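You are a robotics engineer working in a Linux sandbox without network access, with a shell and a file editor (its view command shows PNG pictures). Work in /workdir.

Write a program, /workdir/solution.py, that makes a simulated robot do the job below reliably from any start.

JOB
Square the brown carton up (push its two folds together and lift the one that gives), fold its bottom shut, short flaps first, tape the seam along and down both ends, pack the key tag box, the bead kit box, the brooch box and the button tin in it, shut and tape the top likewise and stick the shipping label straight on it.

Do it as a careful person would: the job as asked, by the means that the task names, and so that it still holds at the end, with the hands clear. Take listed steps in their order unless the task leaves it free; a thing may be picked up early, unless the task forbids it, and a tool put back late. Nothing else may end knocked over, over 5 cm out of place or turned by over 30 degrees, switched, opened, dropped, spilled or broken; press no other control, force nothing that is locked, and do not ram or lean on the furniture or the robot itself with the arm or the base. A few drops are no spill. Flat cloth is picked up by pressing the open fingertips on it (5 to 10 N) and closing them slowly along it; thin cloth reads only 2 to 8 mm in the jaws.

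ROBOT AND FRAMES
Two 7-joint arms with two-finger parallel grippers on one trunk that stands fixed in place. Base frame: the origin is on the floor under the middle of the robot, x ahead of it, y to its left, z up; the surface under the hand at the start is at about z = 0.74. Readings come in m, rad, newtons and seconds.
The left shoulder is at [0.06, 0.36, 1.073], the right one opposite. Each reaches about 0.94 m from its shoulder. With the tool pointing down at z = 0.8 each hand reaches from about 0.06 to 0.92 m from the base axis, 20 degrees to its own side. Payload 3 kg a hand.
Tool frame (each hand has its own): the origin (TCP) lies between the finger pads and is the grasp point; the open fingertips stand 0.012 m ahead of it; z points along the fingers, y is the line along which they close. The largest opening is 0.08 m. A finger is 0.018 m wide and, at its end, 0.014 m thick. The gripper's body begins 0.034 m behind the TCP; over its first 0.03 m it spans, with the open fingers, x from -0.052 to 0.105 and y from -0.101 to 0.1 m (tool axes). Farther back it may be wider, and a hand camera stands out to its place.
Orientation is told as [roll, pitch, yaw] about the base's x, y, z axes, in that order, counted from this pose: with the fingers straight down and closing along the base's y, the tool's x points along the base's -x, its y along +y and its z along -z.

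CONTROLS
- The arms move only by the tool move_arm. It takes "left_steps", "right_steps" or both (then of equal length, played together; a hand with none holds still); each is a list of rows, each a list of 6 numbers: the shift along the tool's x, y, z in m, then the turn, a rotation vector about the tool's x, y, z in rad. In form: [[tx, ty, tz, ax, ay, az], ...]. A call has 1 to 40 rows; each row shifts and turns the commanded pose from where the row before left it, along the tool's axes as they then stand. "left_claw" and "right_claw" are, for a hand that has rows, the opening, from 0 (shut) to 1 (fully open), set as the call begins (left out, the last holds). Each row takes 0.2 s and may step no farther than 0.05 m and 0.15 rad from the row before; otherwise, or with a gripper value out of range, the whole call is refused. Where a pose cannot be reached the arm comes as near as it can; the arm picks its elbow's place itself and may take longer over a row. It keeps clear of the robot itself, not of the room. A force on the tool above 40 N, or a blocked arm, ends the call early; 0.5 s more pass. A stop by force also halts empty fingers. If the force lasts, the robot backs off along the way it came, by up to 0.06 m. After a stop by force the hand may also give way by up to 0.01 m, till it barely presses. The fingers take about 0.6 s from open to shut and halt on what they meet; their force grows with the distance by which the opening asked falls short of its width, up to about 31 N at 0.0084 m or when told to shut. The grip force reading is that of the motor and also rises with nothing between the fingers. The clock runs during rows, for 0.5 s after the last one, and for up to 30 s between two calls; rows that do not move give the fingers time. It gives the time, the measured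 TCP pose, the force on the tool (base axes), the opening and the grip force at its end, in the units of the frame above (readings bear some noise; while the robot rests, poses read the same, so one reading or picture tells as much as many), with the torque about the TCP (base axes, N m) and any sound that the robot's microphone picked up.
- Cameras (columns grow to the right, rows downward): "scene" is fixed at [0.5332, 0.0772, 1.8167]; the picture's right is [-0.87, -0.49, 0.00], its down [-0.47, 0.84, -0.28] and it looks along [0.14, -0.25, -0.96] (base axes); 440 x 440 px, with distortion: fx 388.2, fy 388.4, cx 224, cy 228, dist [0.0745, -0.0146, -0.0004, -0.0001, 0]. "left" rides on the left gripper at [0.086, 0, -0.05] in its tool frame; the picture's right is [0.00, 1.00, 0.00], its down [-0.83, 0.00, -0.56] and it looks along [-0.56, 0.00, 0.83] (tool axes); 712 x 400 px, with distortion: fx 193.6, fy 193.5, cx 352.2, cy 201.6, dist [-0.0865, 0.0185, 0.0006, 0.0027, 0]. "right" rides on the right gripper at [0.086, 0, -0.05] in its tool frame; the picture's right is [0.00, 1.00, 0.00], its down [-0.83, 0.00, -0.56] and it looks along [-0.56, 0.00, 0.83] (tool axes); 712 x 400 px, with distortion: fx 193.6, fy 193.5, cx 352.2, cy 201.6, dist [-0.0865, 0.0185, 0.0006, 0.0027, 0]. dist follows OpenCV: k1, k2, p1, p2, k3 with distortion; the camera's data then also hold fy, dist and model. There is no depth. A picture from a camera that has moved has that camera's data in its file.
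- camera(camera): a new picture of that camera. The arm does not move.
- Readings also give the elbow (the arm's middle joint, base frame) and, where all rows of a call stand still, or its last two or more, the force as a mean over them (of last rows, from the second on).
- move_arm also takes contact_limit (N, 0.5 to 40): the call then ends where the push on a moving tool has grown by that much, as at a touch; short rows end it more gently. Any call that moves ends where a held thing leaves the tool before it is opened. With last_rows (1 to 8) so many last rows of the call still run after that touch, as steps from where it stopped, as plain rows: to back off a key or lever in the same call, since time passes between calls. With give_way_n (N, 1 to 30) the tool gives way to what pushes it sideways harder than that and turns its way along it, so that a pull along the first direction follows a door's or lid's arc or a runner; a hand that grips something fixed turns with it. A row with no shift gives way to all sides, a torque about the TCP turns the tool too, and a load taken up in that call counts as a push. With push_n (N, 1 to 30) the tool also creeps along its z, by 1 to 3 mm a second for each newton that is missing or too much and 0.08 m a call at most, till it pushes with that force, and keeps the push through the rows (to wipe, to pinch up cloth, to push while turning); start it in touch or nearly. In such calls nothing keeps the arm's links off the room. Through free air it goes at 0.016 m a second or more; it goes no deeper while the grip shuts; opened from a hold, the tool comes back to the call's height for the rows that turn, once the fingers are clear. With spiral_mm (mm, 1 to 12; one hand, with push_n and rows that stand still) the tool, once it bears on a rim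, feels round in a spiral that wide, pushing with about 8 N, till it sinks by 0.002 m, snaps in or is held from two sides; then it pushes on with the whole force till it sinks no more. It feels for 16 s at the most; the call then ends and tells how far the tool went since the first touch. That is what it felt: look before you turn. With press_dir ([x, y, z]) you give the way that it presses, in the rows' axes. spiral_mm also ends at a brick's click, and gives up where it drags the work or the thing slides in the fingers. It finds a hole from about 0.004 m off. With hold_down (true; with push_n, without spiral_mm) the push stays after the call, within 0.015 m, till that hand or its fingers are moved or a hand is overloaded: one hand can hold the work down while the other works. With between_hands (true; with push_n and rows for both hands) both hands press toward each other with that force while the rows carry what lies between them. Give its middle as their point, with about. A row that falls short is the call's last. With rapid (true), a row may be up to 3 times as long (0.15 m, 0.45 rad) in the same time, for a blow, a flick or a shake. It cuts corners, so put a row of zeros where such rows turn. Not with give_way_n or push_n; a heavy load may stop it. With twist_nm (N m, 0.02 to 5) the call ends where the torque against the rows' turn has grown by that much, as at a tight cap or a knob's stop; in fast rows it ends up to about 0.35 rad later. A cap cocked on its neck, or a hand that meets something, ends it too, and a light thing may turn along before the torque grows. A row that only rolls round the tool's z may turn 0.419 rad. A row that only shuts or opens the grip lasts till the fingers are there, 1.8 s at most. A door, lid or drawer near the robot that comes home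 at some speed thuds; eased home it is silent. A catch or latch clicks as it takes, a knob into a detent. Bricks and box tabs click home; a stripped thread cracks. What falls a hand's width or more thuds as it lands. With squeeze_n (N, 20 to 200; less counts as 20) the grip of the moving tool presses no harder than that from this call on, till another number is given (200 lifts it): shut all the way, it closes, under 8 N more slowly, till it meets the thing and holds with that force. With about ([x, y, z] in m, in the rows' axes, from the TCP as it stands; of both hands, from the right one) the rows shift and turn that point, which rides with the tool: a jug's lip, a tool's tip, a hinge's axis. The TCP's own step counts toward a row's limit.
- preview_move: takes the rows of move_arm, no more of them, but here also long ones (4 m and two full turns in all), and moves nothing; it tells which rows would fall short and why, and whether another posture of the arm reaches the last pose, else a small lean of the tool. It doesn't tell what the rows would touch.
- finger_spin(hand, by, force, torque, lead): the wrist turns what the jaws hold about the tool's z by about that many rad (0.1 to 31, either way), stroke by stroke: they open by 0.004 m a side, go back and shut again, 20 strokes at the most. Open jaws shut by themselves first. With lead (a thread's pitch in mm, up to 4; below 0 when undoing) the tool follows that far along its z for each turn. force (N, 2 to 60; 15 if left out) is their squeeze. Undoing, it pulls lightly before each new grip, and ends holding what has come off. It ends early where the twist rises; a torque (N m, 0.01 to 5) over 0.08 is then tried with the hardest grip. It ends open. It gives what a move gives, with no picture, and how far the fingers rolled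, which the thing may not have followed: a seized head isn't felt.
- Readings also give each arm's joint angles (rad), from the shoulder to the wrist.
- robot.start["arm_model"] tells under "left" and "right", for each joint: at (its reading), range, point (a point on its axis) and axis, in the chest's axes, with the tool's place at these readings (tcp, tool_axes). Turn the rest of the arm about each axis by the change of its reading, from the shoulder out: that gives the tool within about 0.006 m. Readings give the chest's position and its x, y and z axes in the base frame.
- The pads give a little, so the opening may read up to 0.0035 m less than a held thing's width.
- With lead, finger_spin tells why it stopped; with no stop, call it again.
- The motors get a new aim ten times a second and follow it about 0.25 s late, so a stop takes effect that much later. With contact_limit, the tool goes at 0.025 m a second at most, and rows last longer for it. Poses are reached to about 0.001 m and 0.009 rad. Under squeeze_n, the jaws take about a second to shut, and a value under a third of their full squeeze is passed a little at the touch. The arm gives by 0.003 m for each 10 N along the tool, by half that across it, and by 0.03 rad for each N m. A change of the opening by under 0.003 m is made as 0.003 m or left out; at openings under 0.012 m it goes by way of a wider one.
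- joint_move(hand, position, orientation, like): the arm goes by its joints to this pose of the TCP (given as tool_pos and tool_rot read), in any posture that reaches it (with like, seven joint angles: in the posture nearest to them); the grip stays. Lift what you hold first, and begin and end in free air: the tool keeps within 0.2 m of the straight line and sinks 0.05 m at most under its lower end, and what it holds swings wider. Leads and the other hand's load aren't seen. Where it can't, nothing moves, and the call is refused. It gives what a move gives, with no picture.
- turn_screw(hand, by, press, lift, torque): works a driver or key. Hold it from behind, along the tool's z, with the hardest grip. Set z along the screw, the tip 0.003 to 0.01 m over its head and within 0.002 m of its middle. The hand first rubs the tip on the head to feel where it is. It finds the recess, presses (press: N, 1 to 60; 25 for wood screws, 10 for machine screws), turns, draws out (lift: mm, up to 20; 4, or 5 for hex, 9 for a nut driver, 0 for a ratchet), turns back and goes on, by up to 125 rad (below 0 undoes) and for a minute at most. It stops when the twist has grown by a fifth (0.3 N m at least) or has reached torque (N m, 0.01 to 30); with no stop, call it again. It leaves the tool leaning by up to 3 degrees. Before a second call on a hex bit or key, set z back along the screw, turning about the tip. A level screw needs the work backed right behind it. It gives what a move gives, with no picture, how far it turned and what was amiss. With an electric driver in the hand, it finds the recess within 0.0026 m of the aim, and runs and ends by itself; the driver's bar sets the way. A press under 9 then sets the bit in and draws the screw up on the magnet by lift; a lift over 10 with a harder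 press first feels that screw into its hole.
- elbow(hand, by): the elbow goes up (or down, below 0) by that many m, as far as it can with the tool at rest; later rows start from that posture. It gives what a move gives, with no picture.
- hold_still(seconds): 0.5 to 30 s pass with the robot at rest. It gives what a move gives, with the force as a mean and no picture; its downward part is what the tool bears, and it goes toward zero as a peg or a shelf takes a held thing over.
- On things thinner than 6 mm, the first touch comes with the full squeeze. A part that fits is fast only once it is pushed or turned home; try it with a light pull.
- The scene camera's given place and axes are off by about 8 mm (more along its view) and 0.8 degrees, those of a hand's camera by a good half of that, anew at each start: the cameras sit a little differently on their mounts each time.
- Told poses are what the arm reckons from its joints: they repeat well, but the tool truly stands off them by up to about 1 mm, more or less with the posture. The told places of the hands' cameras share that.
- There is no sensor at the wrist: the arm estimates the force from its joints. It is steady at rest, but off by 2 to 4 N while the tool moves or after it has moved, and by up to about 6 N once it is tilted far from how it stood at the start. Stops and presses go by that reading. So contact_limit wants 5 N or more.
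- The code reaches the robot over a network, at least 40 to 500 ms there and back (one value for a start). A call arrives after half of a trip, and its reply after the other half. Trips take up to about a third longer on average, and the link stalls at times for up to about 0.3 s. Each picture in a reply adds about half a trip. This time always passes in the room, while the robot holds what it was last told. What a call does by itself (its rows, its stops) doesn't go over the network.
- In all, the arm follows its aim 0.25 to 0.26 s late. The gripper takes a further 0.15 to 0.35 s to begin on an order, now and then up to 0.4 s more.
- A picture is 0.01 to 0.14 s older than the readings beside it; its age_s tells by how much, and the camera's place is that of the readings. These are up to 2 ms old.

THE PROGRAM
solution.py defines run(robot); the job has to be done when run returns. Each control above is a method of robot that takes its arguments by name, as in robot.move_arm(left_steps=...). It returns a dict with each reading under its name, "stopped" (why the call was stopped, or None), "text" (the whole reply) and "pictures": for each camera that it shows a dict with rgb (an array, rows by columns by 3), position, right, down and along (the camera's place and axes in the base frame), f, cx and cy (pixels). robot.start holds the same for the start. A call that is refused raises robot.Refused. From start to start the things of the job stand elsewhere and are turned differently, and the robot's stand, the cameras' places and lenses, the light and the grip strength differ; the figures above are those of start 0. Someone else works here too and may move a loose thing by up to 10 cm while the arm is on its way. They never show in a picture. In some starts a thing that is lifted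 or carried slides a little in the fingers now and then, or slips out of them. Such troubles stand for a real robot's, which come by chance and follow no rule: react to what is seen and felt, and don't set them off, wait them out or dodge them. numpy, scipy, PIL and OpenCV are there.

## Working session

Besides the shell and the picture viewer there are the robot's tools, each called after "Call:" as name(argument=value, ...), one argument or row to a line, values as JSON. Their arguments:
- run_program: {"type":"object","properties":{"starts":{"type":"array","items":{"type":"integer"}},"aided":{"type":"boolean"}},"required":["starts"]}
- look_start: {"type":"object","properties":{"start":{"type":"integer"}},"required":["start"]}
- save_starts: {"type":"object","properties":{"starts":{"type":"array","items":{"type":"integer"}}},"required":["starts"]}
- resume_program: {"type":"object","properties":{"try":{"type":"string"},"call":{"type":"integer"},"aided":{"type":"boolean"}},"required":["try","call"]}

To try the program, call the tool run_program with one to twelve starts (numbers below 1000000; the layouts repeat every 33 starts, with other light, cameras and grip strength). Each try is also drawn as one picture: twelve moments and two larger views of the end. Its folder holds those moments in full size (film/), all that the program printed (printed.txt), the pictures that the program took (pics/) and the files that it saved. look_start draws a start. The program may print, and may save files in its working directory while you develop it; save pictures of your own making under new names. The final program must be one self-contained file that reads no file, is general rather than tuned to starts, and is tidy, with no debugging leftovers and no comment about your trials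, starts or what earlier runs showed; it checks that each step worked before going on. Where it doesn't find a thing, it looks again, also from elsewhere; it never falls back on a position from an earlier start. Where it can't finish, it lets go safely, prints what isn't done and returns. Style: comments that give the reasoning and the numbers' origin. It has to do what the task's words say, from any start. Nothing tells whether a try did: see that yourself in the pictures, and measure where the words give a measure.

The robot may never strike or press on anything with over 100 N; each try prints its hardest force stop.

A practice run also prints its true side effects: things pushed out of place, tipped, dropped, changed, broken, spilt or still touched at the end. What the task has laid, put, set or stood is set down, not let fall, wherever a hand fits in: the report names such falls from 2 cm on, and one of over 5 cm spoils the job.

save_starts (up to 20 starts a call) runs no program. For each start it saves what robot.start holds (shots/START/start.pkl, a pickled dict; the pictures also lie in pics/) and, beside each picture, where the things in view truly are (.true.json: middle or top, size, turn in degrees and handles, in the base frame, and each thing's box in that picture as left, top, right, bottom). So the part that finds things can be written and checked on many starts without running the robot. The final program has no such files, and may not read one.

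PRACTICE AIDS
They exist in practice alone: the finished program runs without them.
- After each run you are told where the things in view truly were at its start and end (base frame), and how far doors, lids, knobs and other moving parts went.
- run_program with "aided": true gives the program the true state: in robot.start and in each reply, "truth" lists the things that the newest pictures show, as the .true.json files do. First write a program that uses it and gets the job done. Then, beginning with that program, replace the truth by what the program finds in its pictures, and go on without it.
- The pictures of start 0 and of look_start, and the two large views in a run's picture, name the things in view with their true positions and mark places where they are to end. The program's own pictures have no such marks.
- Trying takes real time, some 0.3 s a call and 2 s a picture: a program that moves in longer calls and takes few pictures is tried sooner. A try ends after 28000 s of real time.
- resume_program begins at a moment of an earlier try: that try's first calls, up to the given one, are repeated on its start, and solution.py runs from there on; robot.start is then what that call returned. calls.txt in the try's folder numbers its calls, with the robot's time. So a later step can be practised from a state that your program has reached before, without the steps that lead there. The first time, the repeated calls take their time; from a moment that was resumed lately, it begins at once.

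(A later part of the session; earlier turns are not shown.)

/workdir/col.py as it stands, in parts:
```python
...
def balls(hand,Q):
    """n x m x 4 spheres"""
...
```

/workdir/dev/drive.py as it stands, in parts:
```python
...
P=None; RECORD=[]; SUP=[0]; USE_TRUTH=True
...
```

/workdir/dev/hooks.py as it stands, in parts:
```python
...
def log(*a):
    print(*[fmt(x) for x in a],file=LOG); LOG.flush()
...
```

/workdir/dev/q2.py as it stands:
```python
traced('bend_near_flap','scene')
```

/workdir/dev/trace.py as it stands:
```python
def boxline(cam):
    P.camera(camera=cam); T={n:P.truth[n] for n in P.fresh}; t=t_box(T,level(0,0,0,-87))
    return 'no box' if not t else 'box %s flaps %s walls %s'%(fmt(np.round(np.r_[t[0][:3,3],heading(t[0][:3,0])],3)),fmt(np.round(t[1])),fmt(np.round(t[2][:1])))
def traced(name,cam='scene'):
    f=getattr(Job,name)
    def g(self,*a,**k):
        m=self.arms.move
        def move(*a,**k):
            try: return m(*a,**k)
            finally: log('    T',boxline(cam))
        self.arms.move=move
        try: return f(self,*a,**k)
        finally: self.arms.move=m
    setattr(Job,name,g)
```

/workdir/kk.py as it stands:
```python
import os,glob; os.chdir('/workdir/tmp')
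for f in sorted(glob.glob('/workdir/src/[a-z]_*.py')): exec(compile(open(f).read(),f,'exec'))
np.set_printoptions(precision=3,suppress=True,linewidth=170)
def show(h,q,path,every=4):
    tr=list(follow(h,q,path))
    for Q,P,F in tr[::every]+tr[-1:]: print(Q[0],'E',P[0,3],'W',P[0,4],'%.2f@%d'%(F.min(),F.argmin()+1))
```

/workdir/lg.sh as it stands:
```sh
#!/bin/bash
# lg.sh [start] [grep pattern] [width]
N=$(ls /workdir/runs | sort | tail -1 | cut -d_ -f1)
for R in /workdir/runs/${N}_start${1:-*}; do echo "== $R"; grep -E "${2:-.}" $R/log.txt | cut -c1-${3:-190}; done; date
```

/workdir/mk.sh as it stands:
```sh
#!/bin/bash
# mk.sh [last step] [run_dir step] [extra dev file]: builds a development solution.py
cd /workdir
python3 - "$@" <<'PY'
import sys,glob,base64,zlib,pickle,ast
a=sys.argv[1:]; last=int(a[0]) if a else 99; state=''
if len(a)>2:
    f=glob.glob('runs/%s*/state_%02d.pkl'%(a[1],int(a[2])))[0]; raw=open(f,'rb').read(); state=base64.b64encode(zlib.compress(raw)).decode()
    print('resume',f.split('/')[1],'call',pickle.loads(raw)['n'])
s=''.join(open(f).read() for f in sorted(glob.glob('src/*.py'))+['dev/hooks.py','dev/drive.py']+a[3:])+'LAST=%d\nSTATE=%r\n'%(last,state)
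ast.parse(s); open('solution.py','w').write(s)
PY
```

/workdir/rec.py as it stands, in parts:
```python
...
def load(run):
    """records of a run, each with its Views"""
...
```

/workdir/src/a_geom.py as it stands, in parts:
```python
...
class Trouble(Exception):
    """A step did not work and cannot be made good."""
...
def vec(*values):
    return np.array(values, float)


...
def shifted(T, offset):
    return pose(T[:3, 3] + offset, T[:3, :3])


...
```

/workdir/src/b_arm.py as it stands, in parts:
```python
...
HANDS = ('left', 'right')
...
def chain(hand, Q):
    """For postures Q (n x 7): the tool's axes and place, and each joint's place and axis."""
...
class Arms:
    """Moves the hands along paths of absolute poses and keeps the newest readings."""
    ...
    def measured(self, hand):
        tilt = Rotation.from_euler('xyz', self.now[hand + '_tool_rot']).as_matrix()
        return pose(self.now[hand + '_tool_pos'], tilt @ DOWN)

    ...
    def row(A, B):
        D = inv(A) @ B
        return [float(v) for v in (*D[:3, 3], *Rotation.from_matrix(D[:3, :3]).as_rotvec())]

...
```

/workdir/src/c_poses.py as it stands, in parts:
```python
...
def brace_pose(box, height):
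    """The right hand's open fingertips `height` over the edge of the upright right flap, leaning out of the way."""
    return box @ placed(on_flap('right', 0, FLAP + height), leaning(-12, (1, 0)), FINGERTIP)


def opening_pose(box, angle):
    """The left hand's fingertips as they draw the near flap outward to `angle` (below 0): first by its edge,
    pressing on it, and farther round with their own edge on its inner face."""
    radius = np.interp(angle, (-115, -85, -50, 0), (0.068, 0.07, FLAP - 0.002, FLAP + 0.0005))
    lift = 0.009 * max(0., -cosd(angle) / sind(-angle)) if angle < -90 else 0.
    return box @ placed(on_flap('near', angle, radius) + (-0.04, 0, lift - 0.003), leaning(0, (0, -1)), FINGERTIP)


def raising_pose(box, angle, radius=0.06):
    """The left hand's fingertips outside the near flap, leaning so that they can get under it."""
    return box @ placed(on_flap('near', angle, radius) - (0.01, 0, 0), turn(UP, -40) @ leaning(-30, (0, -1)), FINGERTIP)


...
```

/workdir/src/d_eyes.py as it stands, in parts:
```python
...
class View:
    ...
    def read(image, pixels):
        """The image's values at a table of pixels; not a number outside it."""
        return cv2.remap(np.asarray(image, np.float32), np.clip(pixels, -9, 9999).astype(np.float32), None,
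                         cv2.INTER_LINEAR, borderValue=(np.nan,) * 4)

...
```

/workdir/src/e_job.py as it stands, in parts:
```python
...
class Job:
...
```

```bash
cd /workdir && ./lg.sh 0; cat > tmp/k8.py <<'E'
exec(open('/workdir/col.py').read())
import pickle
S=pickle.load(open('/workdir/runs/098_start0/state_07.pkl','rb')); box=S['job']['box']
print(S['now']['left_joint angles'],S['now']['right_joint angles'])
E
python3 tmp/k8.py; tail -5 runs/099_start0/calls.txt | cut -c1-300
```

```text
== /workdir/runs/099_start0
STEP 7 packing call 358 t738 site [0.62 -0.11]
#359 t740  L [0.435 0.319 1.162] F[0.3 -0.3 -0.6] w0.0798 
    T box [0.621 -0.111 0.792 -85.84] flaps [0 -0 -0 0] walls [90]
#361 t741  L [0.435 0.319 1.162] F[0.6 0 0] w0.0798 
    T box [0.621 -0.111 0.792 -85.84] flaps [0 -0 -0 0] walls [90]
#363 t743  R [0.627 -0.225 1.1] F[-1.2 -1.9 -1.2] w0.0796 
    T box [0.621 -0.111 0.792 -85.84] flaps [0 -0 -0 0] walls [90]
#365 t746  R [0.627 -0.226 0.935] F[-0.8 0.4 -1.3] w0.0695 
    T box [0.621 -0.111 0.792 -85.84] flaps [0 -0 -0 0] walls [90]
#367 t747  R [0.627 -0.226 0.934] F[-0.8 0.4 -1.3] w0.0695 
    T box [0.621 -0.111 0.792 -85.84] flaps [0 -0 -0 0] walls [90]
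#369 t748  R [0.627 -0.226 0.93] F[-1 -1.1 -0.8] w0.0695 
    T box [0.621 -0.111 0.792 -85.84] flaps [0 -0 -0 0] walls [90]
#371 t750  R [0.627 -0.226 0.927] F[0.4 -0.7 1.6] w0.0693 
    T box [0.621 -0.111 0.792 -85.84] flaps [-0 -0 -0 0] walls [90]
#373 t751  R [0.627 -0.226 0.927] F[-3.3 -1 10] w0.0693 
    T box [0.621 -0.111 0.792 -85.84] flaps [-0 -0 -0 0] walls [90]
#375 t752  R [0.627 -0.226 0.927] F[-4.2 -1.3 12.4] w0.0693 
    T box [0.621 -0.111 0.792 -85.84] flaps [-0 -0 -0 0] walls [90]
#377 t756  L [0.526 -0.026 1.108] F[-0.7 0.9 0.1] w0.0798 
    T box [0.621 -0.111 0.792 -85.84] flaps [-1 -0 -0 0] walls [90]
FAILED packing Trouble('the left hand fell short') move:283 < move:1583 < prepare:322 < bend_near_flap:1361 < g:1586
  TRUTH#379  bbf=90 btf=-0 bw=90 fbf=90 ftf=0 lbf=90 ltf=-1 lw=90 rtf=-0 carton [0.544, -0.115, 0.792] yaw 93.0 tilt 90
  TRUTH#380  bbf=90 btf=-0 bw=90 fbf=90 ftf=0 lbf=90 ltf=-1 lw=90 rtf=-0 carton [0.544, -0.115, 0.792] yaw 93.0 tilt 90
  TRUTH#381  bbf=90 btf=-0 bw=90 fbf=90 ftf=0 lbf=90 ltf=-1 lw=90 rtf=-0 carton [0.544, -0.115, 0.792] yaw 93.0 tilt 90
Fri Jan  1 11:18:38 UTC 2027
[0.503, -0.148, 0.086, 2.246, 0.204, 0.73, -0.504] [0.607, -0.438, -0.429, 2.475, 0.084, 0.817, -0.813]
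377 755.9 s move_arm
378 755.9 s camera
379 756.0 s camera
380 756.1 s camera
381 756.2 s camera
```

```bash
cd /workdir && cat > dev/q3.py <<'E'
def pack(self):
    log('QL',self.arms.now['left_joint angles'],self.arms.now['right_joint angles'])
    now=P.hold_still(seconds=0.5); self.arms.now=now
    log('Q',now['left_joint angles'],now['right_joint angles'],now['left_elbow'],now['right_elbow'])
    self.arms.aim={h:self.arms.measured(h) for h in HANDS}
    T=self.arms.aim['left']
    for d in ((0,-0.05,0),(0,-0.05,-0.05),(0,0,-0.15),(0.03,0,0),(-0.03,-0.04,0)):
        r=P.r.preview_move(left_steps=[Arms.row(T,shifted(T,vec(*d)))]); log('PV',d,r['text'])
    raise Trouble('end')
Job.pack=pack
E
./mk.sh 10 098_start0 7 dev/q3.py
```

```text
resume 098_start0 call 358
```

Call:
resume_program(
  try="099_start0",
  call=377,
  aided=true,
)

```text
start 0: the program ran to its end; ended at 757 s after 9 calls; force stops 0; side effects: order carton left top is still touched; picture: runs/100_start0/film.png
truly, at the start (base frame, m): brown carton middle [0.649, -0.188, 0.742], turned -71.0 degrees; key tag box middle [0.736, 0.196, 0.754], turned 87.0 degrees; brown carton inside top [0.607, -0.202, 0.818], turned -71.0 degrees; bead kit box middle [0.615, -0.005, 0.757], turned 81.0 degrees; brooch box middle [0.767, 0.011, 0.756], turned -52.0 degrees; button tin middle [0.624, 0.091, 0.754], turned 59.0 degrees; shipping label middle [0.886, 0.009, 0.815], turned -65.0 degrees; brown carton left bottom flap middle [0.557, -0.182, 0.748], turned to 0.0 degrees (shut 90.0, open 0.0); brown carton front bottom flap middle [0.565, -0.216, 0.742], turned to 0.0 degrees (shut 90.0, open 0.0); brown carton back bottom flap middle [0.613, -0.358, 0.751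], turned to 0.0 degrees (shut 90.0, open 0.0); brown carton left wall middle [0.637, -0.154, 0.748], turned to 2.0 degrees (shut 90.0, open 0.0); brown carton back wall middle [0.697, -0.329, 0.751], turned to 178.0 degrees (shut 90.0, open 0.0); brown carton left top flap middle [0.718, -0.127, 0.748], turned to 0.0 degrees (shut 90.0, open 0.0); brown carton front top flap middle [0.733, -0.159, 0.742], turned to 0.0 degrees (shut 90.0, open 0.0); brown carton back top flap middle [0.781, -0.301, 0.751], turned to 0.0 degrees (shut 90.0, open 0.0); label feeder middle [0.91, 0.02, 0.777], turned -65.0 degrees
truly, at the end (base frame, m): brown carton middle [0.544, -0.115, 0.792], turned 93.0 degrees; key tag box middle [0.74, 0.2, 0.754], turned 0.0 degrees; brown carton inside top [0.621, -0.111, 0.748], turned 93.0 degrees; bead kit box middle [0.704, 0.32, 0.757], turned 0.0 degrees; brooch box middle [0.593, 0.341, 0.756], turned -90.0 degrees; button tin middle [0.629, 0.24, 0.754], turned 23.0 degrees; shipping label middle [0.886, 0.009, 0.815], turned -65.0 degrees; brown carton left top flap middle [0.626, -0.223, 0.877], turned to -0.6 degrees (shut 90.0, open 0.0); brown carton left wall middle [0.626, -0.223, 0.792], turned to 89.6 degrees (shut 90.0, open 0.0); brown carton front top flap middle [0.544, -0.115, 0.881], turned to 0.3 degrees (shut 90.0, open 0.0); brown carton back top flap middle [0.698, -0.107, 0.881], turned to -0.1 degrees (shut 90.0, open 0.0); brown carton left bottom flap middle [0.624, -0.185, 0.746], turned to 89.9 degrees (shut 90.0, open 0.0); brown carton back wall middle [0.698, -0.107, 0.792], turned to 90.4 degrees (shut 90.0, open 0.0); brown carton front bottom flap middle [0.582, -0.113, 0.742], turned to 90.1 degrees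 (shut 90.0, open 0.0); brown carton back bottom flap middle [0.659, -0.109, 0.742], turned to 90.2 degrees (shut 90.0, open 0.0); brown carton right top flap middle [0.615, 0.001, 0.877], turned to -0.0 degrees (shut 90.0, open 0.0)
truly, parts that move: brown carton left bottom flap turns from 90 (shut) to 0 (open) degrees: 0 at the start, 0 to 89.9 on the way, 89.9 at the end; brown carton front bottom flap turns from 90 (shut) to 0 (open) degrees: 0 at the start, 0 to 90.2 on the way, 90.1 at the end; brown carton back bottom flap turns from 90 (shut) to 0 (open) degrees: 0 at the start, 0 to 90.2 on the way, 90.2 at the end; brown carton left wall turns from 90 (shut) to 0 (open) degrees: 2 at the start, 2 to 89.6 on the way, 89.6 at the end; brown carton back wall turns from 90 (shut) to 0 (open) degrees: 178 at the start, 90.4 to 178 on the way, 90.4 at the end; brown carton left top flap turns from 90 (shut) to 0 (open) degrees: 0 at the start, -0.6 to 0 on the way, -0.6 at the end; brown carton front top flap turns from 90 (shut) to 0 (open) degrees: 0 at the start, 0 to 0.3 on the way, 0.3 at the end; brown carton back top flap turns from 90 (shut) to 0 (open) degrees: 0 at the start, -0.1 to 0 on the way, -0.1 at the end
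FAILED packing Trouble('end')
```

```bash
cd /workdir && ./lg.sh 0 . 420
```

```text
== /workdir/runs/100_start0
STEP 7 packing call 358 t738 site [0.62 -0.11]
QL [0.503, -0.148, 0.086, 2.246, 0.204, 0.73, -0.504] [0.607, -0.438, -0.429, 2.475, 0.084, 0.817, -0.813]
#359 t757 hold_still 
Q [0.386, 0.134, 0.325, 1.82, -0.054, 1.157, 0.663] [0.686, 0.326, -0.513, 2.087, 0.517, 0.805, -1.787] [0.1608, 0.291, 1.376] [0.2169, -0.2841, 1.3489]
PV (0, -0.05, 0) left hand would fall short: row 1 (row 1: the arm would meet the other arm; short by 0.049 m and 0.0 rad; no clear posture reaches the last pose from here)
PV (0, -0.05, -0.05) left hand would fall short: row 1 (row 1: the arm would meet the other arm; short by 0.069 m and 0.0 rad; no clear posture reaches the last pose from here; it does with the tool turned by [-0.035, -0.524, 0.017] rad about the base axes)
PV (0, 0, -0.15) every row is in reach
PV (0.03, 0, 0) left hand would fall short: row 1 (row 1: the arm would meet the other arm; short by 0.022 m and 0.0 rad; no clear posture reaches the last pose from here; it does with the tool turned by [-0.262, 0.017, -0.017] rad about the base axes)
PV (-0.03, -0.04, 0) left hand would fall short: row 1 (row 1: the arm would meet the other arm; short by 0.049 m and 0.0 rad; no clear posture reaches the last pose from here; it does with the tool turned by [-0.524, 0.035, -0.017] rad about the base axes)
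FAILED packing Trouble('end') pack:1583 < run:1568
  TRUTH#360  bbf=90 btf=-0 bw=90 fbf=90 ftf=0 lbf=90 ltf=-1 lw=90 rtf=-0 carton [0.544, -0.115, 0.792] yaw 93.0 tilt 90
  TRUTH#361  bbf=90 btf=-0 bw=90 fbf=90 ftf=0 lbf=90 ltf=-1 lw=90 rtf=-0 carton [0.544, -0.115, 0.792] yaw 93.0 tilt 90
  TRUTH#362  bbf=90 btf=-0 bw=90 fbf=90 ftf=0 lbf=90 ltf=-1 lw=90 rtf=-0 carton [0.544, -0.115, 0.792] yaw 93.0 tilt 90
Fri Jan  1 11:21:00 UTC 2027
```

```bash
cd /workdir && cat > tmp/k8.py <<'E'
exec(open('/workdir/col.py').read())
L=balls('left',np.array([[0.386, 0.134, 0.325, 1.82, -0.054, 1.157, 0.663]]))[0]; R=balls('right',np.array([[0.686, 0.326, -0.513, 2.087, 0.517, 0.805, -1.787]]))[0]
d=np.linalg.norm(L[:,None,:3]-R[None,:,:3],axis=-1)-L[:,None,3]-R[None,:,3]
for k in np.argsort(d.ravel())[:4]:
    i,j=np.unravel_index(k,d.shape); print(i,j,d[i,j],L[i],R[j])
print(chain('right',np.array([[0.686, 0.326, -0.513, 2.087, 0.517, 0.805, -1.787]]))[2][0])
E
python3 tmp/k8.py
```

```text
17 11 0.06460801910759961 [ 0.519 -0.095  1.173  0.035] [ 0.505 -0.256  1.172  0.062]
17 12 0.06924362595007771 [ 0.519 -0.095  1.173  0.035] [ 0.543 -0.254  1.133  0.062]
17 10 0.07806387551615326 [ 0.519 -0.095  1.173  0.035] [ 0.466 -0.257  1.211  0.062]
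18 11 0.09959156036353933 [ 0.522 -0.06   1.172  0.035] [ 0.505 -0.256  1.172  0.062]
[[ 0.06  -0.36   1.073]
 [ 0.06  -0.36   1.073]
 [ 0.138 -0.296  1.372]
 [ 0.217 -0.284  1.349]
 [ 0.543 -0.254  1.133]
 [ 0.543 -0.254  1.133]
 [ 0.629 -0.247  1.025]]
```

```bash
cd /workdir && sed -i "s/FLAP + height), leaning(-12, (1, 0))/FLAP + height), leaning(-22, (1, 0))/; s/(-0.04, 0, lift - 0.003)/(-0.062, 0, lift - 0.003)/; s/radius) - (0.01, 0, 0), turn(UP, -40)/radius) - (0.02, 0, 0), turn(UP, -40)/" src/c_poses.py && ./mk.sh 10 098_start0 7 dev/trace.py dev/q2.py
```

```text
resume 098_start0 call 358
```

Call:
resume_program(
  try="098_start0",
  call=358,
  aided=true,
)

```text
start 0: the program ran to its end; ended at 1152 s after 242 calls; force stops 0; side effects: order carton back top is still touched; order carton front top is still touched; order tape gun is still touched; picture: runs/101_start0/film.png
truly, at the start (base frame, m): brown carton middle [0.649, -0.188, 0.742], turned -71.0 degrees; key tag box middle [0.736, 0.196, 0.754], turned 87.0 degrees; brown carton inside top [0.607, -0.202, 0.818], turned -71.0 degrees; bead kit box middle [0.615, -0.005, 0.757], turned 81.0 degrees; brooch box middle [0.767, 0.011, 0.756], turned -52.0 degrees; button tin middle [0.624, 0.091, 0.754], turned 59.0 degrees; shipping label middle [0.886, 0.009, 0.815], turned -65.0 degrees; brown carton left bottom flap middle [0.557, -0.182, 0.748], turned to 0.0 degrees (shut 90.0, open 0.0); brown carton front bottom flap middle [0.565, -0.216, 0.742], turned to 0.0 degrees (shut 90.0, open 0.0); brown carton back bottom flap middle [0.613, -0.358, 0.751], turned to 0.0 degrees (shut 90.0, open 0.0); brown carton left wall middle [0.637, -0.154, 0.748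], turned to 2.0 degrees (shut 90.0, open 0.0); brown carton back wall middle [0.697, -0.329, 0.751], turned to 178.0 degrees (shut 90.0, open 0.0); brown carton left top flap middle [0.718, -0.127, 0.748], turned to 0.0 degrees (shut 90.0, open 0.0); brown carton front top flap middle [0.733, -0.159, 0.742], turned to 0.0 degrees (shut 90.0, open 0.0); brown carton back top flap middle [0.781, -0.301, 0.751], turned to 0.0 degrees (shut 90.0, open 0.0); label feeder middle [0.91, 0.02, 0.777], turned -65.0 degrees
truly, at the end (base frame, m): brown carton middle [0.548, -0.174, 0.792], turned 136.0 degrees; key tag box middle [0.619, -0.098, 0.791], turned 44.0 degrees; shipping label middle [0.886, 0.009, 0.815], turned -65.0 degrees; brown carton right top flap middle [0.548, -0.066, 0.836], turned to 94.0 degrees (shut 90.0, open 0.0); red tape gun middle [0.672, -0.184, 1.005], turned -58.0 degrees; brown carton right wall middle [0.52, -0.04, 0.792], turned to 89.5 degrees (shut 90.0, open 0.0); brown carton back top flap middle [0.631, -0.085, 0.863], turned to 58.7 degrees (shut 90.0, open 0.0); brown carton front top flap middle [0.575, -0.146, 0.843], turned to 90.6 degrees (shut 90.0, open 0.0); brown carton back wall middle [0.653, -0.061, 0.792], turned to 90.5 degrees (shut 90.0, open 0.0); brown carton left top flap middle [0.654, -0.169, 0.836], turned to 94.8 degrees (shut 90.0, open 0.0); brown carton left bottom flap middle [0.654, -0.168, 0.745], turned to 89.7 degrees (shut 90.0, open 0.0); label feeder middle [0.91, 0.02, 0.777], turned -65.0 degrees
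truly, parts that move: brown carton left bottom flap turns from 90 (shut) to 0 (open) degrees: 0 at the start, 0 to 89.9 on the way, 89.7 at the end; brown carton front bottom flap turns from 90 (shut) to 0 (open) degrees: 0 at the start, 0 to 90.2 on the way, 90 at the end; brown carton back bottom flap turns from 90 (shut) to 0 (open) degrees: 0 at the start, 0 to 90.2 on the way, 90 at the end; brown carton left wall turns from 90 (shut) to 0 (open) degrees: 2 at the start, 2 to 89.6 on the way, 89.5 at the end; brown carton back wall turns from 90 (shut) to 0 (open) degrees: 178 at the start, 90.4 to 178 on the way, 90.5 at the end; brown carton left top flap turns from 90 (shut) to 0 (open) degrees: 0 at the start, -0.2 to 144.5 on the way, 94.8 at the end; brown carton front top flap turns from 90 (shut) to 0 (open) degrees: 0 at the start, -126.6 to 90.6 on the way, 90.6 at the end; brown carton back top flap turns from 90 (shut) to 0 (open) degrees: 0 at the start, -0.9 to 90.4 on the way, 58.7 at the end
FAILED taping the top Trouble('the right hand fell short')
```

```bash
cd /workdir && ./lg.sh 0 . 170 | tail -n +18 | head -120
```

```text
    T box [0.621 -0.111 0.792 -85.84] flaps [0 -0 -0 0] walls [90]
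#375 t754  R [0.626 -0.227 0.926] F[-5.7 -1.9 14] w0.0695 
    T box [0.621 -0.111 0.792 -85.84] flaps [0 -0 -0 0] walls [90]
#377 t756  L [0.542 -0.052 1.102] F[-0.9 0.4 -0.7] w0.0798 
    T box [0.621 -0.111 0.792 -85.84] flaps [0 -0 -0 0] walls [90]
#379 t758  L [0.542 -0.052 0.954] F[-0.6 1.7 1.5] w0.0437 
    T box [0.621 -0.111 0.792 -85.84] flaps [0 -0 -0 0] walls [90]
#381 t767  L [0.485 -0.054 0.82] F[-4 -0.2 3.2] w0.0397 
#382 t768  L [0.485 -0.054 0.82] F[-3.8 0 3.1] w0.0397 
    T box [0.624 -0.112 0.792 -88] flaps [1 -0 -0 -127] walls [90]
#384 t771  L [0.474 -0.054 0.92] F[-0.4 0.5 -0.4] w0.0397 
    T box [0.624 -0.112 0.792 -86.878] flaps [1 -0 -0 -74] walls [90]
#386 t775  L [0.436 0.322 1.162] F[0.8 0.7 -0.5] w0.0397 
    T box [0.624 -0.112 0.792 -86.878] flaps [0 -0 -0 -74] walls [90]
#388 t776  L [0.436 0.322 1.162] F[0.3 0.9 -1.4] w0.0798 
    T box [0.624 -0.112 0.792 -86.878] flaps [1 -0 -0 -74] walls [90]
#390 t778  R [0.627 -0.228 0.969] F[-0.6 -0.8 -2.2] w0.0695 
    T box [0.624 -0.112 0.792 -86.878] flaps [0 -0 -0 -74] walls [90]
#392 t781  R [0.516 -0.261 1.108] F[-0.4 -0.8 -0.6] w0.0695 
#393 t783  L [0.516 0.04 1.108] F[-0.6 -0.2 -2.1] w0.0798 
#394 t784  L [0.517 0.04 1.108] F[0.3 -0.8 -2.2] w0.0798 R [0.516 -0.261 1.108] F[-0.2 -1 -1.6] w0.0796 
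  SEE#396 box at [0.623 -0.112 -88.524] skew -1 flaps [4 5 -1 -76] e -0.5 -0.8 -1.6 s0.56 true z0.792 [0 -0 -0 -74] walls [90 90 90]
#397 t788  R [0.435 -0.538 1.162] F[-1 -2.1 -2.6] w0.0796 
#398 t789  R [0.435 -0.538 1.162] F[0 -1.9 -2.4] w0.0796 
#399 t792  L [0.675 0.32 1.101] F[0.5 -0.4 0.5] w0.0798 
#400 t794  L [0.679 0.32 0.851] F[0.7 -0.7 1] w0.0798 
  SEE#401 good bead kit box at [0.704 0.321 -0.148] e -0.3 1.5 -0.1 s1.00
#402 t795  L [0.678 0.322 0.806] F[-0.5 1.3 -0.2] w0.0634 
#403 t796  L [0.677 0.322 0.776] F[1 -1.3 -0.2] w0.0634 
#404 t798  L [0.677 0.322 0.776] F[0.8 -0.3 -0.5] w0.0470 
#405 t800  L [0.677 0.322 0.836] F[0.2 0.1 -0.7] w0.0470 
#406 t805  L [0.605 -0.112 0.959] F[-0.7 0.7 -0.6] w0.0470 
#407 t807  L [0.606 -0.112 0.826] F[0.5 0 -0.9] w0.0470 
#408 t811  L [0.623 -0.111 0.792] F[-1.2 -0.6 -2.2] w0.0470 
#409 t812  L [0.623 -0.111 0.792] F[-1.2 -0.5 -1.3] w0.0619 
#410 t815  L [0.605 -0.111 0.96] F[0.6 0.5 -2.1] w0.0619 
#411 t819  L [0.518 0.04 1.11] F[-1.3 -0.7 -1.7] w0.0619 
#412 t820  L [0.518 0.04 1.11] F[-0.7 -0.5 -1.5] w0.0800 
  SEE#414 box at [0.623 -0.112 -88.263] skew -0 flaps [3 1 -2 -75] e -0.6 -0.4 -1.4 s0.66 true z0.792 [0 -0 -0 -74] walls [90 90]
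#415 t823  L [0.596 0.342 1.103] F[0.5 0.5 -1.3] w0.0800 
#416 t825  L [0.595 0.342 0.849] F[2.2 0.4 0] w0.0800 
  SEE#417 good brooch box at [0.593 0.342 -0.109] e 0.1 0.8 -0.1 s1.00
#418 t826  L [0.595 0.343 0.805] F[1.1 0.3 -0.3] w0.0760 
#419 t828  L [0.595 0.343 0.775] F[1.5 0.2 0.8] w0.0760 
#420 t830  L [0.595 0.343 0.775] F[1.6 0.4 0.7] w0.0586 
#421 t831  L [0.595 0.343 0.835] F[-0.4 0.8 -1] w0.0586 
#422 t836  L [0.575 -0.112 0.959] F[-0.5 0.8 1.5] w0.0584 
#423 t839  L [0.575 -0.112 0.828] F[-0.4 0.3 1.2] w0.0584 
#424 t842  L [0.575 -0.111 0.793] F[0.5 0.4 0.1] w0.0584 
#425 t843  L [0.575 -0.111 0.794] F[0.2 0.5 -0.4] w0.0743 
#426 t846  L [0.576 -0.111 0.959] F[1.1 0.3 -1.5] w0.0743 
#427 t849  L [0.518 0.041 1.11] F[1.2 -1.2 -1.2] w0.0743 
#428 t850  L [0.518 0.041 1.11] F[1.7 -1.4 -1.2] w0.0800 
  SEE#430 box at [0.623 -0.112 -88.362] skew -0 flaps [4 1 -1 -75] e -0.4 -0.3 -1.5 s0.66 true z0.792 [0 -0 -0 -74] walls [90 90]
#431 t853  L [0.658 0.216 1.103] F[-0.7 -0.4 -0.5] w0.0800 
#432 t855  L [0.717 0.201 0.847] F[-0.6 1.3 -1.1] w0.0800 
  SEE#433 good key tag box at [0.74 0.201 0.247] e 0.2 1.3 0.2 s0.99
#434 t857  L [0.714 0.202 0.801] F[1.5 0.1 0.5] w0.0619 
#435 t858  L [0.714 0.202 0.771] F[0.9 0 0.5] w0.0619 
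#436 t860  L [0.714 0.202 0.771] F[0.9 0.1 0.5] w0.0439 
#437 t861  L [0.713 0.202 0.832] F[0.1 -0.5 -1.7] w0.0439 
#438 t866  L [0.605 -0.111 0.958] F[0.7 -1.1 -0.8] w0.0439 
#439 t868  L [0.605 -0.11 0.848] F[-1.3 0.3 -0.3] w0.0439 
#440 t871  L [0.615 -0.11 0.814] F[-0.9 -1.2 0.1] w0.0439 
#441 t872  L [0.615 -0.11 0.814] F[-0.8 -1.1 0.6] w0.0588 
#442 t875  L [0.605 -0.11 0.958] F[-0.2 -1.2 -2.1] w0.0588 
#443 t878  L [0.517 0.041 1.111] F[0 0.3 -1] w0.0588 
#444 t880  L [0.517 0.041 1.111] F[0 0.4 -0.8] w0.0798 
  SEE#446 box at [0.623 -0.112 -88.312] skew -0 flaps [3 1 -1 -75] e -0.5 -0.3 -1.4 s0.66 true z0.792 [0 -0 -0 -74] walls [90 90]
#447 t883  L [0.632 0.242 1.104] F[-0.1 0 -0.3] w0.0798 
#448 t884  L [0.632 0.241 0.847] F[1.8 0.1 -1.3] w0.0798 
  SEE#449 good button tin at [0.629 0.242 0.536] e 0.1 1.6 -0.0 s1.00
#450 t886  L [0.63 0.243 0.802] F[0.3 0.1 0.6] w0.0670 
#451 t887  L [0.631 0.243 0.773] F[0.5 0.2 -0.1] w0.0670 
#452 t889  L [0.63 0.243 0.772] F[-0.4 0.2 -0.7] w0.0500 
#453 t890  L [0.63 0.243 0.832] F[1.1 -0.2 -2.1] w0.0500 
#454 t895  L [0.571 -0.111 0.959] F[0.3 0.3 0] w0.0500 
#455 t897  L [0.57 -0.111 0.846] F[0.7 0.3 0.1] w0.0500 
#456 t899  L [0.57 -0.111 0.833] F[0.6 0.2 0.5] w0.0500 >> stopped in row 7 (left hand): the force on the tool changed by as much as was asked; the commanded pose now lie
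#457 t900  L [0.57 -0.111 0.833] F[0.5 0.3 1] w0.0649 
#458 t903  L [0.575 -0.113 0.954] F[-0.3 -0.6 -2.2] w0.0649 
#459 t907  L [0.52 0.038 1.108] F[-1.1 -1.3 -1.2] w0.0649 
#460 t908  L [0.52 0.038 1.108] F[-0.7 -1 -1.1] w0.0798 
  SEE#462 box at [0.613 -0.11 -85.867] skew -1 flaps [4 9 -1 -76] e -0.5 -0.3 -1.1 s0.66 true z0.792 [0 -0 -0 -74] walls [90 90]
#463 t911  L [0.436 0.32 1.162] F[0.4 0.1 -0.7] w0.0798 
    T no box
#465 t911  L [0.437 0.32 1.162] F[0.4 1.1 -0.6] w0.0798 
    T no box
#467 t914  R [0.621 -0.224 1.1] F[-0.2 -1.9 -0.6] w0.0796 
    T box [0.613 -0.11 0.792 -84.806] flaps [0 -0 -0 -74] walls [90]
#469 t917  R [0.621 -0.225 0.932] F[-0.6 0.1 -1.3] w0.0695 
    T box [0.613 -0.11 0.792 -84.806] flaps [0 -0 -0 -74] walls [90]
#471 t918  R [0.621 -0.225 0.932] F[-0.6 -0.4 -1.1] w0.0695 
    T box [0.613 -0.11 0.792 -84.806] flaps [0 -0 -0 -74] walls [90]
#473 t919  R [0.62 -0.225 0.929] F[-0.5 0.1 -0.1] w0.0695 
    T box [0.613 -0.11 0.792 -84.806] flaps [0 -0 -0 -74] walls [90]
#475 t920  R [0.621 -0.225 0.927] F[-1.9 -1.2 5.1] w0.0695 
    T box [0.613 -0.11 0.792 -84.806] flaps [0 -0 -0 -74] walls [90]
#477 t922  R [0.621 -0.225 0.927] F[-3.9 -1.5 11.4] w0.0695 
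    T box [0.613 -0.11 0.792 -84.806] flaps [0 -0 -0 -74] walls [90]
#479 t923  R [0.621 -0.225 0.927] F[-4.6 -1.7 13.9] w0.0695 
    T box [0.613 -0.11 0.792 -84.806] flaps [0 -0 -0 -74] walls [90]
#481 t924  L [0.436 0.32 1.162] F[0.1 -1.4 -0.5] w0.0798 
    T box [0.613 -0.11 0.792 -84.806] flaps [0 -0 -0 -74] walls [90]
#483 t929 joint_move L [0.424 -0.099 1.1] F[0 0.6 -2.6] w0.0798 q[-0.66 0.79 1.81 2.19 -1.29 1 1.1] 
#484 t930  L [0.423 -0.1 0.945] F[-0.8 0.5 -0.5] w0.0378 
    T box [0.613 -0.11 0.792 -84.806] flaps [-0 -0 -0 -74] walls [90]
#486 t937  L [0.574 -0.089 0.897] F[-9.5 5.9 9.5] w0.0000 
    T box [0.66 -0.124 0.792 -104.162] flaps [14 -0 -0 3] walls [90]
#488 t941  L [0.455 -0.097 0.959] F[0.9 0.5 -2.3] w0.0000 
    T box [0.658 -0.123 0.792 -104.797] flaps [16 -0 -0 -20] walls [90]
#490 t942  L [0.456 -0.098 1.1] F[0.7 -0.3 -1.3] w0.0000 
    T box [0.658 -0.123 0.792 -104.797] flaps [16 -0 -0 -20] walls [90]
#492 t947 joint_move L [0.435 0.32 1.16] F[0.9 1.1 -0.2] w0.0000 q[1.13 -1.17 -0.83 2.52 -0.64 1.28 -0.28] 
#493 t949  L [0.434 0.32 1.16] F[0.7 1 -0.4] w0.0800 
    T box [0.658 -0.123 0.792 -104.797] flaps [16 -0 -0 -20] walls [90]
#495 t950  R [0.621 -0.225 0.969] F[-0.8 -0.7 -1.7] w0.0695 
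    T box [0.658 -0.114 0.792 -104.162] flaps [5 -0 -0 -20] walls [90]
#497 t953  R [0.508 -0.258 1.107] F[-0.4 0.5 -2.1] w0.0695 
#498 t955  L [0.508 0.04 1.107] F[-0.8 1.8 -1] w0.0800 
```

```bash
cd /workdir && ./lg.sh 0 . 190 | tail -n +138 | grep -v "^#.* R \[0.5[01]" | tail -130; grep "#456" runs/101_start0/log.txt; ls runs/101_start0/pics | tail -30 | tr '\n' ' '
```

```text
  SEE#501 box at [0.658 -0.114 -105.223] skew -1 flaps [8 7 -1 -20] e 0.3 0.4 -1.1 s0.71 true z0.792 [5 -0 -0 -20] walls [90 90 90]
STEP 8 folding the top call 501 t956 site [0.62 -0.11]
#502 t959  L [0.435 0.32 1.16] F[-0.6 -1.4 -1.8] w0.0800 
#503 t960  L [0.435 0.32 1.16] F[0 -0.9 -1.6] w0.0800 
#504 t964  R [0.644 -0.226 1.1] F[-0.4 -1.7 -1.1] w0.0796 
#505 t965  R [0.645 -0.221 0.945] F[-1.7 -1.6 -0.3] w0.0000 
#506 t966  R [0.646 -0.22 0.929] F[-0.7 -1.1 7] w0.0000 
#507 t970  R [0.664 -0.153 0.853] F[-0.9 -1 2.6] w0.0000 
#508 t971  R [0.655 -0.187 0.914] F[-1 -0.4 -0.9] w0.0000 
#509 t973  R [0.642 -0.235 0.888] F[-0.7 0 -0.5] w0.0300 
#510 t975  R [0.647 -0.215 0.841] F[-0.1 -1.5 6.5] w0.0300 
#511 t977  R [0.645 -0.222 0.838] F[-2.5 -1.8 7.5] w0.0145 
#512 t982 hold_still 
#513 t984  R [0.647 -0.215 0.838] F[-0.8 -1.1 2.2] w0.0304 
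#514 t985  R [0.646 -0.219 0.873] F[-1.1 -1.1 -0.5] w0.0302 
#515 t990  R [0.553 -0.263 1.107] F[0.6 -0.7 -0.8] w0.0302 
#516 t992  R [0.553 -0.263 1.106] F[-0.1 -1 -1.7] w0.0800 
  SEE#518 box at [0.659 -0.114 -105.414] skew -1 flaps [88 5 -2 -20] e -0.1 -0.6 -1.1 s0.80 true z0.792 [86 -0 -0 -20] walls [90 90 90]
#519 t996  R [0.679 -0.025 1.098] F[0.1 -0.7 -1.6] w0.0800 
#520 t997  R [0.705 -0.008 0.946] F[-1 -1.2 0.1] w0.0000 
#521 t998  R [0.705 -0.008 0.93] F[-1.4 -0.5 8.9] w0.0000 
#522 t1002  R [0.684 -0.083 0.853] F[1.4 0.3 2.9] w0.0000 
#523 t1004  R [0.695 -0.045 0.915] F[-1.2 -1.1 -1.5] w0.0000 
#524 t1005  R [0.707 -0.002 0.886] F[-1.2 -2.1 -0.9] w0.0300 
#525 t1008  R [0.702 -0.02 0.84] F[-2.7 -0.4 7.6] w0.0300 
#526 t1009  R [0.703 -0.014 0.836] F[-0.4 -1 3.3] w0.0143 
#527 t1014 hold_still 
#528 t1015  R [0.702 -0.021 0.837] F[0 -2 0.3] w0.0302 
#529 t1016  R [0.703 -0.017 0.872] F[-0.3 -1.3 -0.4] w0.0302 
#530 t1022  R [0.554 -0.264 1.106] F[-0.5 0.2 -1.2] w0.0302 
#531 t1023  R [0.554 -0.263 1.106] F[-0.7 -0.6 -1.1] w0.0800 
  SEE#533 box at [0.658 -0.116 -105.429] skew -1 flaps [86 89 -3 -20] e -1.2 -1.2 -1.3 s0.80 true z0.792 [86 88 -0 -20] walls [90 90 90]
#534 t1027  R [0.668 -0.157 1.099] F[-0.8 -1 -0.7] w0.0800 
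#535 t1029  R [0.733 -0.136 0.946] F[-0.2 -0.5 0.8] w0.0500 
#536 t1030  R [0.734 -0.137 0.931] F[-1.5 -0.2 8.3] w0.0500 
#537 t1034  R [0.659 -0.116 0.857] F[-1.1 -3 9.1] w0.0498 
#538 t1035  R [0.692 -0.125 0.914] F[-0.5 -0.4 -1.7] w0.0500 
#539 t1040  R [0.552 -0.265 1.106] F[0.2 -1 -0.1] w0.0500 
#540 t1041  R [0.552 -0.265 1.105] F[0.1 -1.5 -0.5] w0.0800 
  SEE#542 box at [0.662 -0.115 -106.1] skew -1 flaps [83 87 46 -21] e 0.3 -0.9 -1.4 s0.77 true z0.792 [86 88 45 -20] walls [90 90 90]
#543 t1042  R [0.552 -0.265 1.105] F[0 -1.5 -0.6] w0.0800 
#544 t1047 joint_move R [0.584 -0.093 1.1] F[-1.5 -0.4 0.1] w0.0800 q[-0.92 0.56 1.65 1.98 -0.85 1.19 -1.83] 
#545 t1049  R [0.558 -0.085 0.941] F[-0.5 -1.8 -0.3] w0.0500 
#546 t1050  R [0.557 -0.084 0.925] F[-4.4 -1 9] w0.0500 
#547 t1054  R [0.657 -0.114 0.858] F[-3.7 -2.2 11.9] w0.0500 
#548 t1056  R [0.594 -0.096 0.926] F[0.6 -1.8 -0.3] w0.0500 
#549 t1061  R [0.556 -0.266 1.106] F[-0.5 -0.8 -1.4] w0.0500 
#550 t1062  R [0.556 -0.265 1.106] F[-0.7 -0.3 -1.4] w0.0800 
  SEE#552 box at [0.661 -0.115 -105.972] skew -1 flaps [83 86 46 30] e 0.4 -1.0 -1.2 s0.78 true z0.792 [86 88 45 28] walls [90 90 90]
STEP 9 taping the top call 552 t1062 site [0.62 -0.11]
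#553 t1063  L [0.435 0.32 1.16] F[-0.9 0.2 -2.3] w0.0800 
#554 t1068 joint_move L [0.704 0.045 1.1] F[0.7 -0.6 -3] w0.0800 q[-0.68 0.96 1.45 1.66 -0.76 0.9 -1.11] 
#555 t1070  R [0.615 -0.271 1.1] F[-1 -1.3 -1.2] w0.0800 
#556 t1072  L [0.696 0.017 0.893] F[0.8 0.1 -2.2] w0.0590 R [0.622 -0.242 0.906] F[-0.1 -0.6 0.2] w0.0601 
#557 t1074  L [0.696 0.017 0.823] F[0.7 -0.2 -1.3] w0.0590 R [0.622 -0.242 0.836] F[-0.9 -1 -0.6] w0.0601 
#558 t1075  L [0.696 0.01 0.823] F[4.9 11.9 -4.4] w0.0590 R [0.627 -0.233 0.837] F[-4.4 -11.9 0.9] w0.0601 
#559 t1078  L [0.544 -0.01 0.822] F[-7.4 13.1 -3] w0.0590 R [0.692 -0.212 0.838] F[8.5 -11.9 1.7] w0.0601 
#560 t1078  L [0.536 -0.002 0.824] F[-0.1 1.5 -0.9] w0.0590 R [0.697 -0.217 0.837] F[-1.6 -0.7 -0.9] w0.0601 
#561 t1080  L [0.533 0.003 0.892] F[-1.2 -0.4 -1.1] w0.0590 R [0.701 -0.221 0.906] F[0.2 -1.3 -1.1] w0.0601 
#563 t1086  L [0.533 0.002 1.1] F[-1.6 0.4 -0.1] w0.0590 
#564 t1088 joint_move L [0.515 0.04 1.107] F[0.3 -0.5 -1.2] w0.0590 q[-1.05 0.83 1.85 2.19 -0.89 1 0.24] 
  SEE#567 box at [0.619 -0.108 -53.702] skew -1 flaps [80 82 46 28] e 0.7 -0.2 -0.9 s0.67 true z0.792 [86 88 45 28] walls [90 90 90]
#568 t1093  L [0.436 0.32 1.161] F[-0.5 0.6 -1.1] w0.0800 
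#569 t1094  L [0.435 0.32 1.16] F[-0.2 -0.6 -0.9] w0.0800 
#570 t1099  R [0.729 -0.576 1.1] F[-0.4 0.5 -0.4] w0.0800 
#571 t1101  R [0.728 -0.576 0.94] F[-0.2 0 0.3] w0.0800 
  SEE#572 gun at [0.771 -0.559 -0.327] e 0.9 2.0 0.7 s0.84
#573 t1102  R [0.73 -0.576 0.83] F[-0.5 -1.2 0.1] w0.0500 
#574 t1104  R [0.73 -0.576 0.771] F[-2.2 -0.3 0.3] w0.0500 
#575 t1106  R [0.729 -0.576 0.77] F[-2.6 -1.4 1] w0.0221 
#576 t1107  R [0.73 -0.576 0.8] F[-1 -0.7 -4.2] w0.0221 
#577 t1116  R [0.788 -0.386 1.057] F[-0.6 -1.3 -4.9] w0.0221 
#578 t1117  R [0.817 -0.379 1.05] F[-1.3 -1.1 -5.3] w0.0221 
#579 t1118  L [0.436 0.32 1.16] F[-0.5 -0.5 -0.6] w0.0800 
#580 t1122 joint_move L [0.565 -0.035 1.1] F[0.6 0.7 -2.5] w0.0800 q[-0.83 0.69 1.52 2.15 -1.17 0.35 -2.67] 
#581 t1124  L [0.565 -0.034 0.931] F[-0.1 -0.8 -1] w0.0800 
#582 t1126  L [0.564 -0.034 0.862] F[-0.6 3.3 15.3] w0.0800 
#583 t1129  R [0.799 -0.355 0.868] F[-1.2 -2.4 -4.8] w0.0221 
#584 t1130  R [0.799 -0.355 0.868] F[-1.2 -2 -4.9] w0.0221 
#585 t1131  R [0.798 -0.352 0.868] F[-0.2 -2 -5.8] w0.0221 
#586 t1132  R [0.795 -0.35 0.869] F[0.4 -1.3 -5.5] w0.0221 
#587 t1134  R [0.793 -0.346 0.868] F[0.4 -2.1 -5.5] w0.0221 
#588 t1135  R [0.791 -0.345 0.868] F[1.1 -4.7 -5.4] w0.0221 
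#589 t1136  R [0.79 -0.345 0.868] F[3.5 -5.9 -4.7] w0.0221 >> heard: rip
#590 t1138  R [0.791 -0.343 0.914] F[3.7 -5.6 -7.1] w0.0221 >> heard: snap, rip, rip
#591 t1143  R [0.716 -0.242 1.039] F[-0.8 -1.4 -5.7] w0.0221 
#592 t1144  R [0.716 -0.242 1.039] F[-0.7 -1.3 -5.6] w0.0221 
#593 t1145  R [0.716 -0.242 1.036] F[-0.6 -1.4 -5.1] w0.0221 
#594 t1146  R [0.716 -0.242 1.033] F[-0.6 -1.6 -4.5] w0.0221 
#595 t1147  R [0.716 -0.242 1.03] F[-1.2 -1.5 -3.3] w0.0221 
#596 t1148  R [0.717 -0.243 1.03] F[-0.9 -2.1 1.3] w0.0221 
#597 t1152  R [0.652 -0.156 1.037] F[11.5 -10.4 13.8] w0.0382 
FAILED taping the top Trouble('the right hand fell short') move:283 < run_tape:1341 < tape:1304 < run:1568
  TRUTH#598  btf=59 bw=90 ftf=91 lbf=90 ltf=95 lw=90 rtf=94 rw=90 carton [0.548, -0.174, 0.792] yaw 136.0 tilt 90 gun [0.672, -0.184, 1.005] yaw -58.0 tilt 90
  TRUTH#599  btf=59 bw=90 ftf=91 lbf=90 ltf=95 lw=90 rtf=94 rw=90 carton [0.548, -0.174, 0.792] yaw 136.0 tilt 90 gun [0.672, -0.184, 1.005] yaw -58.0 tilt 90
  TRUTH#600  btf=59 bw=90 ftf=91 lbf=90 ltf=95 rtf=94 rw=90 carton [0.548, -0.174, 0.792] yaw 136.0 tilt 90 gun [0.672, -0.184, 1.005] yaw -58.0 tilt 90
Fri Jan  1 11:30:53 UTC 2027
#456 t899  L [0.57 -0.111 0.833] F[0.6 0.2 0.5] w0.0500 >> stopped in row 7 (left hand): the force on the tool changed by as much as was asked; the commanded pose now lies on the row's line, as far along as the tool got
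554_right.json 554_right.png 570_right.json 570_right.png 571_left.json 571_left.png 586_right.json 586_right.png 587_left.json 587_left.png 595_right.json 595_right.png 596_left.json 596_left.png 606_right.json 606_right.png 607_left.json 607_left.png 621_left.json 621_left.png 622_right.json 622_right.png 627_right.json 627_right.png 654_scene.json 654_scene.png 655_left.json 655_left.png 656_right.json 656_right.png 
```

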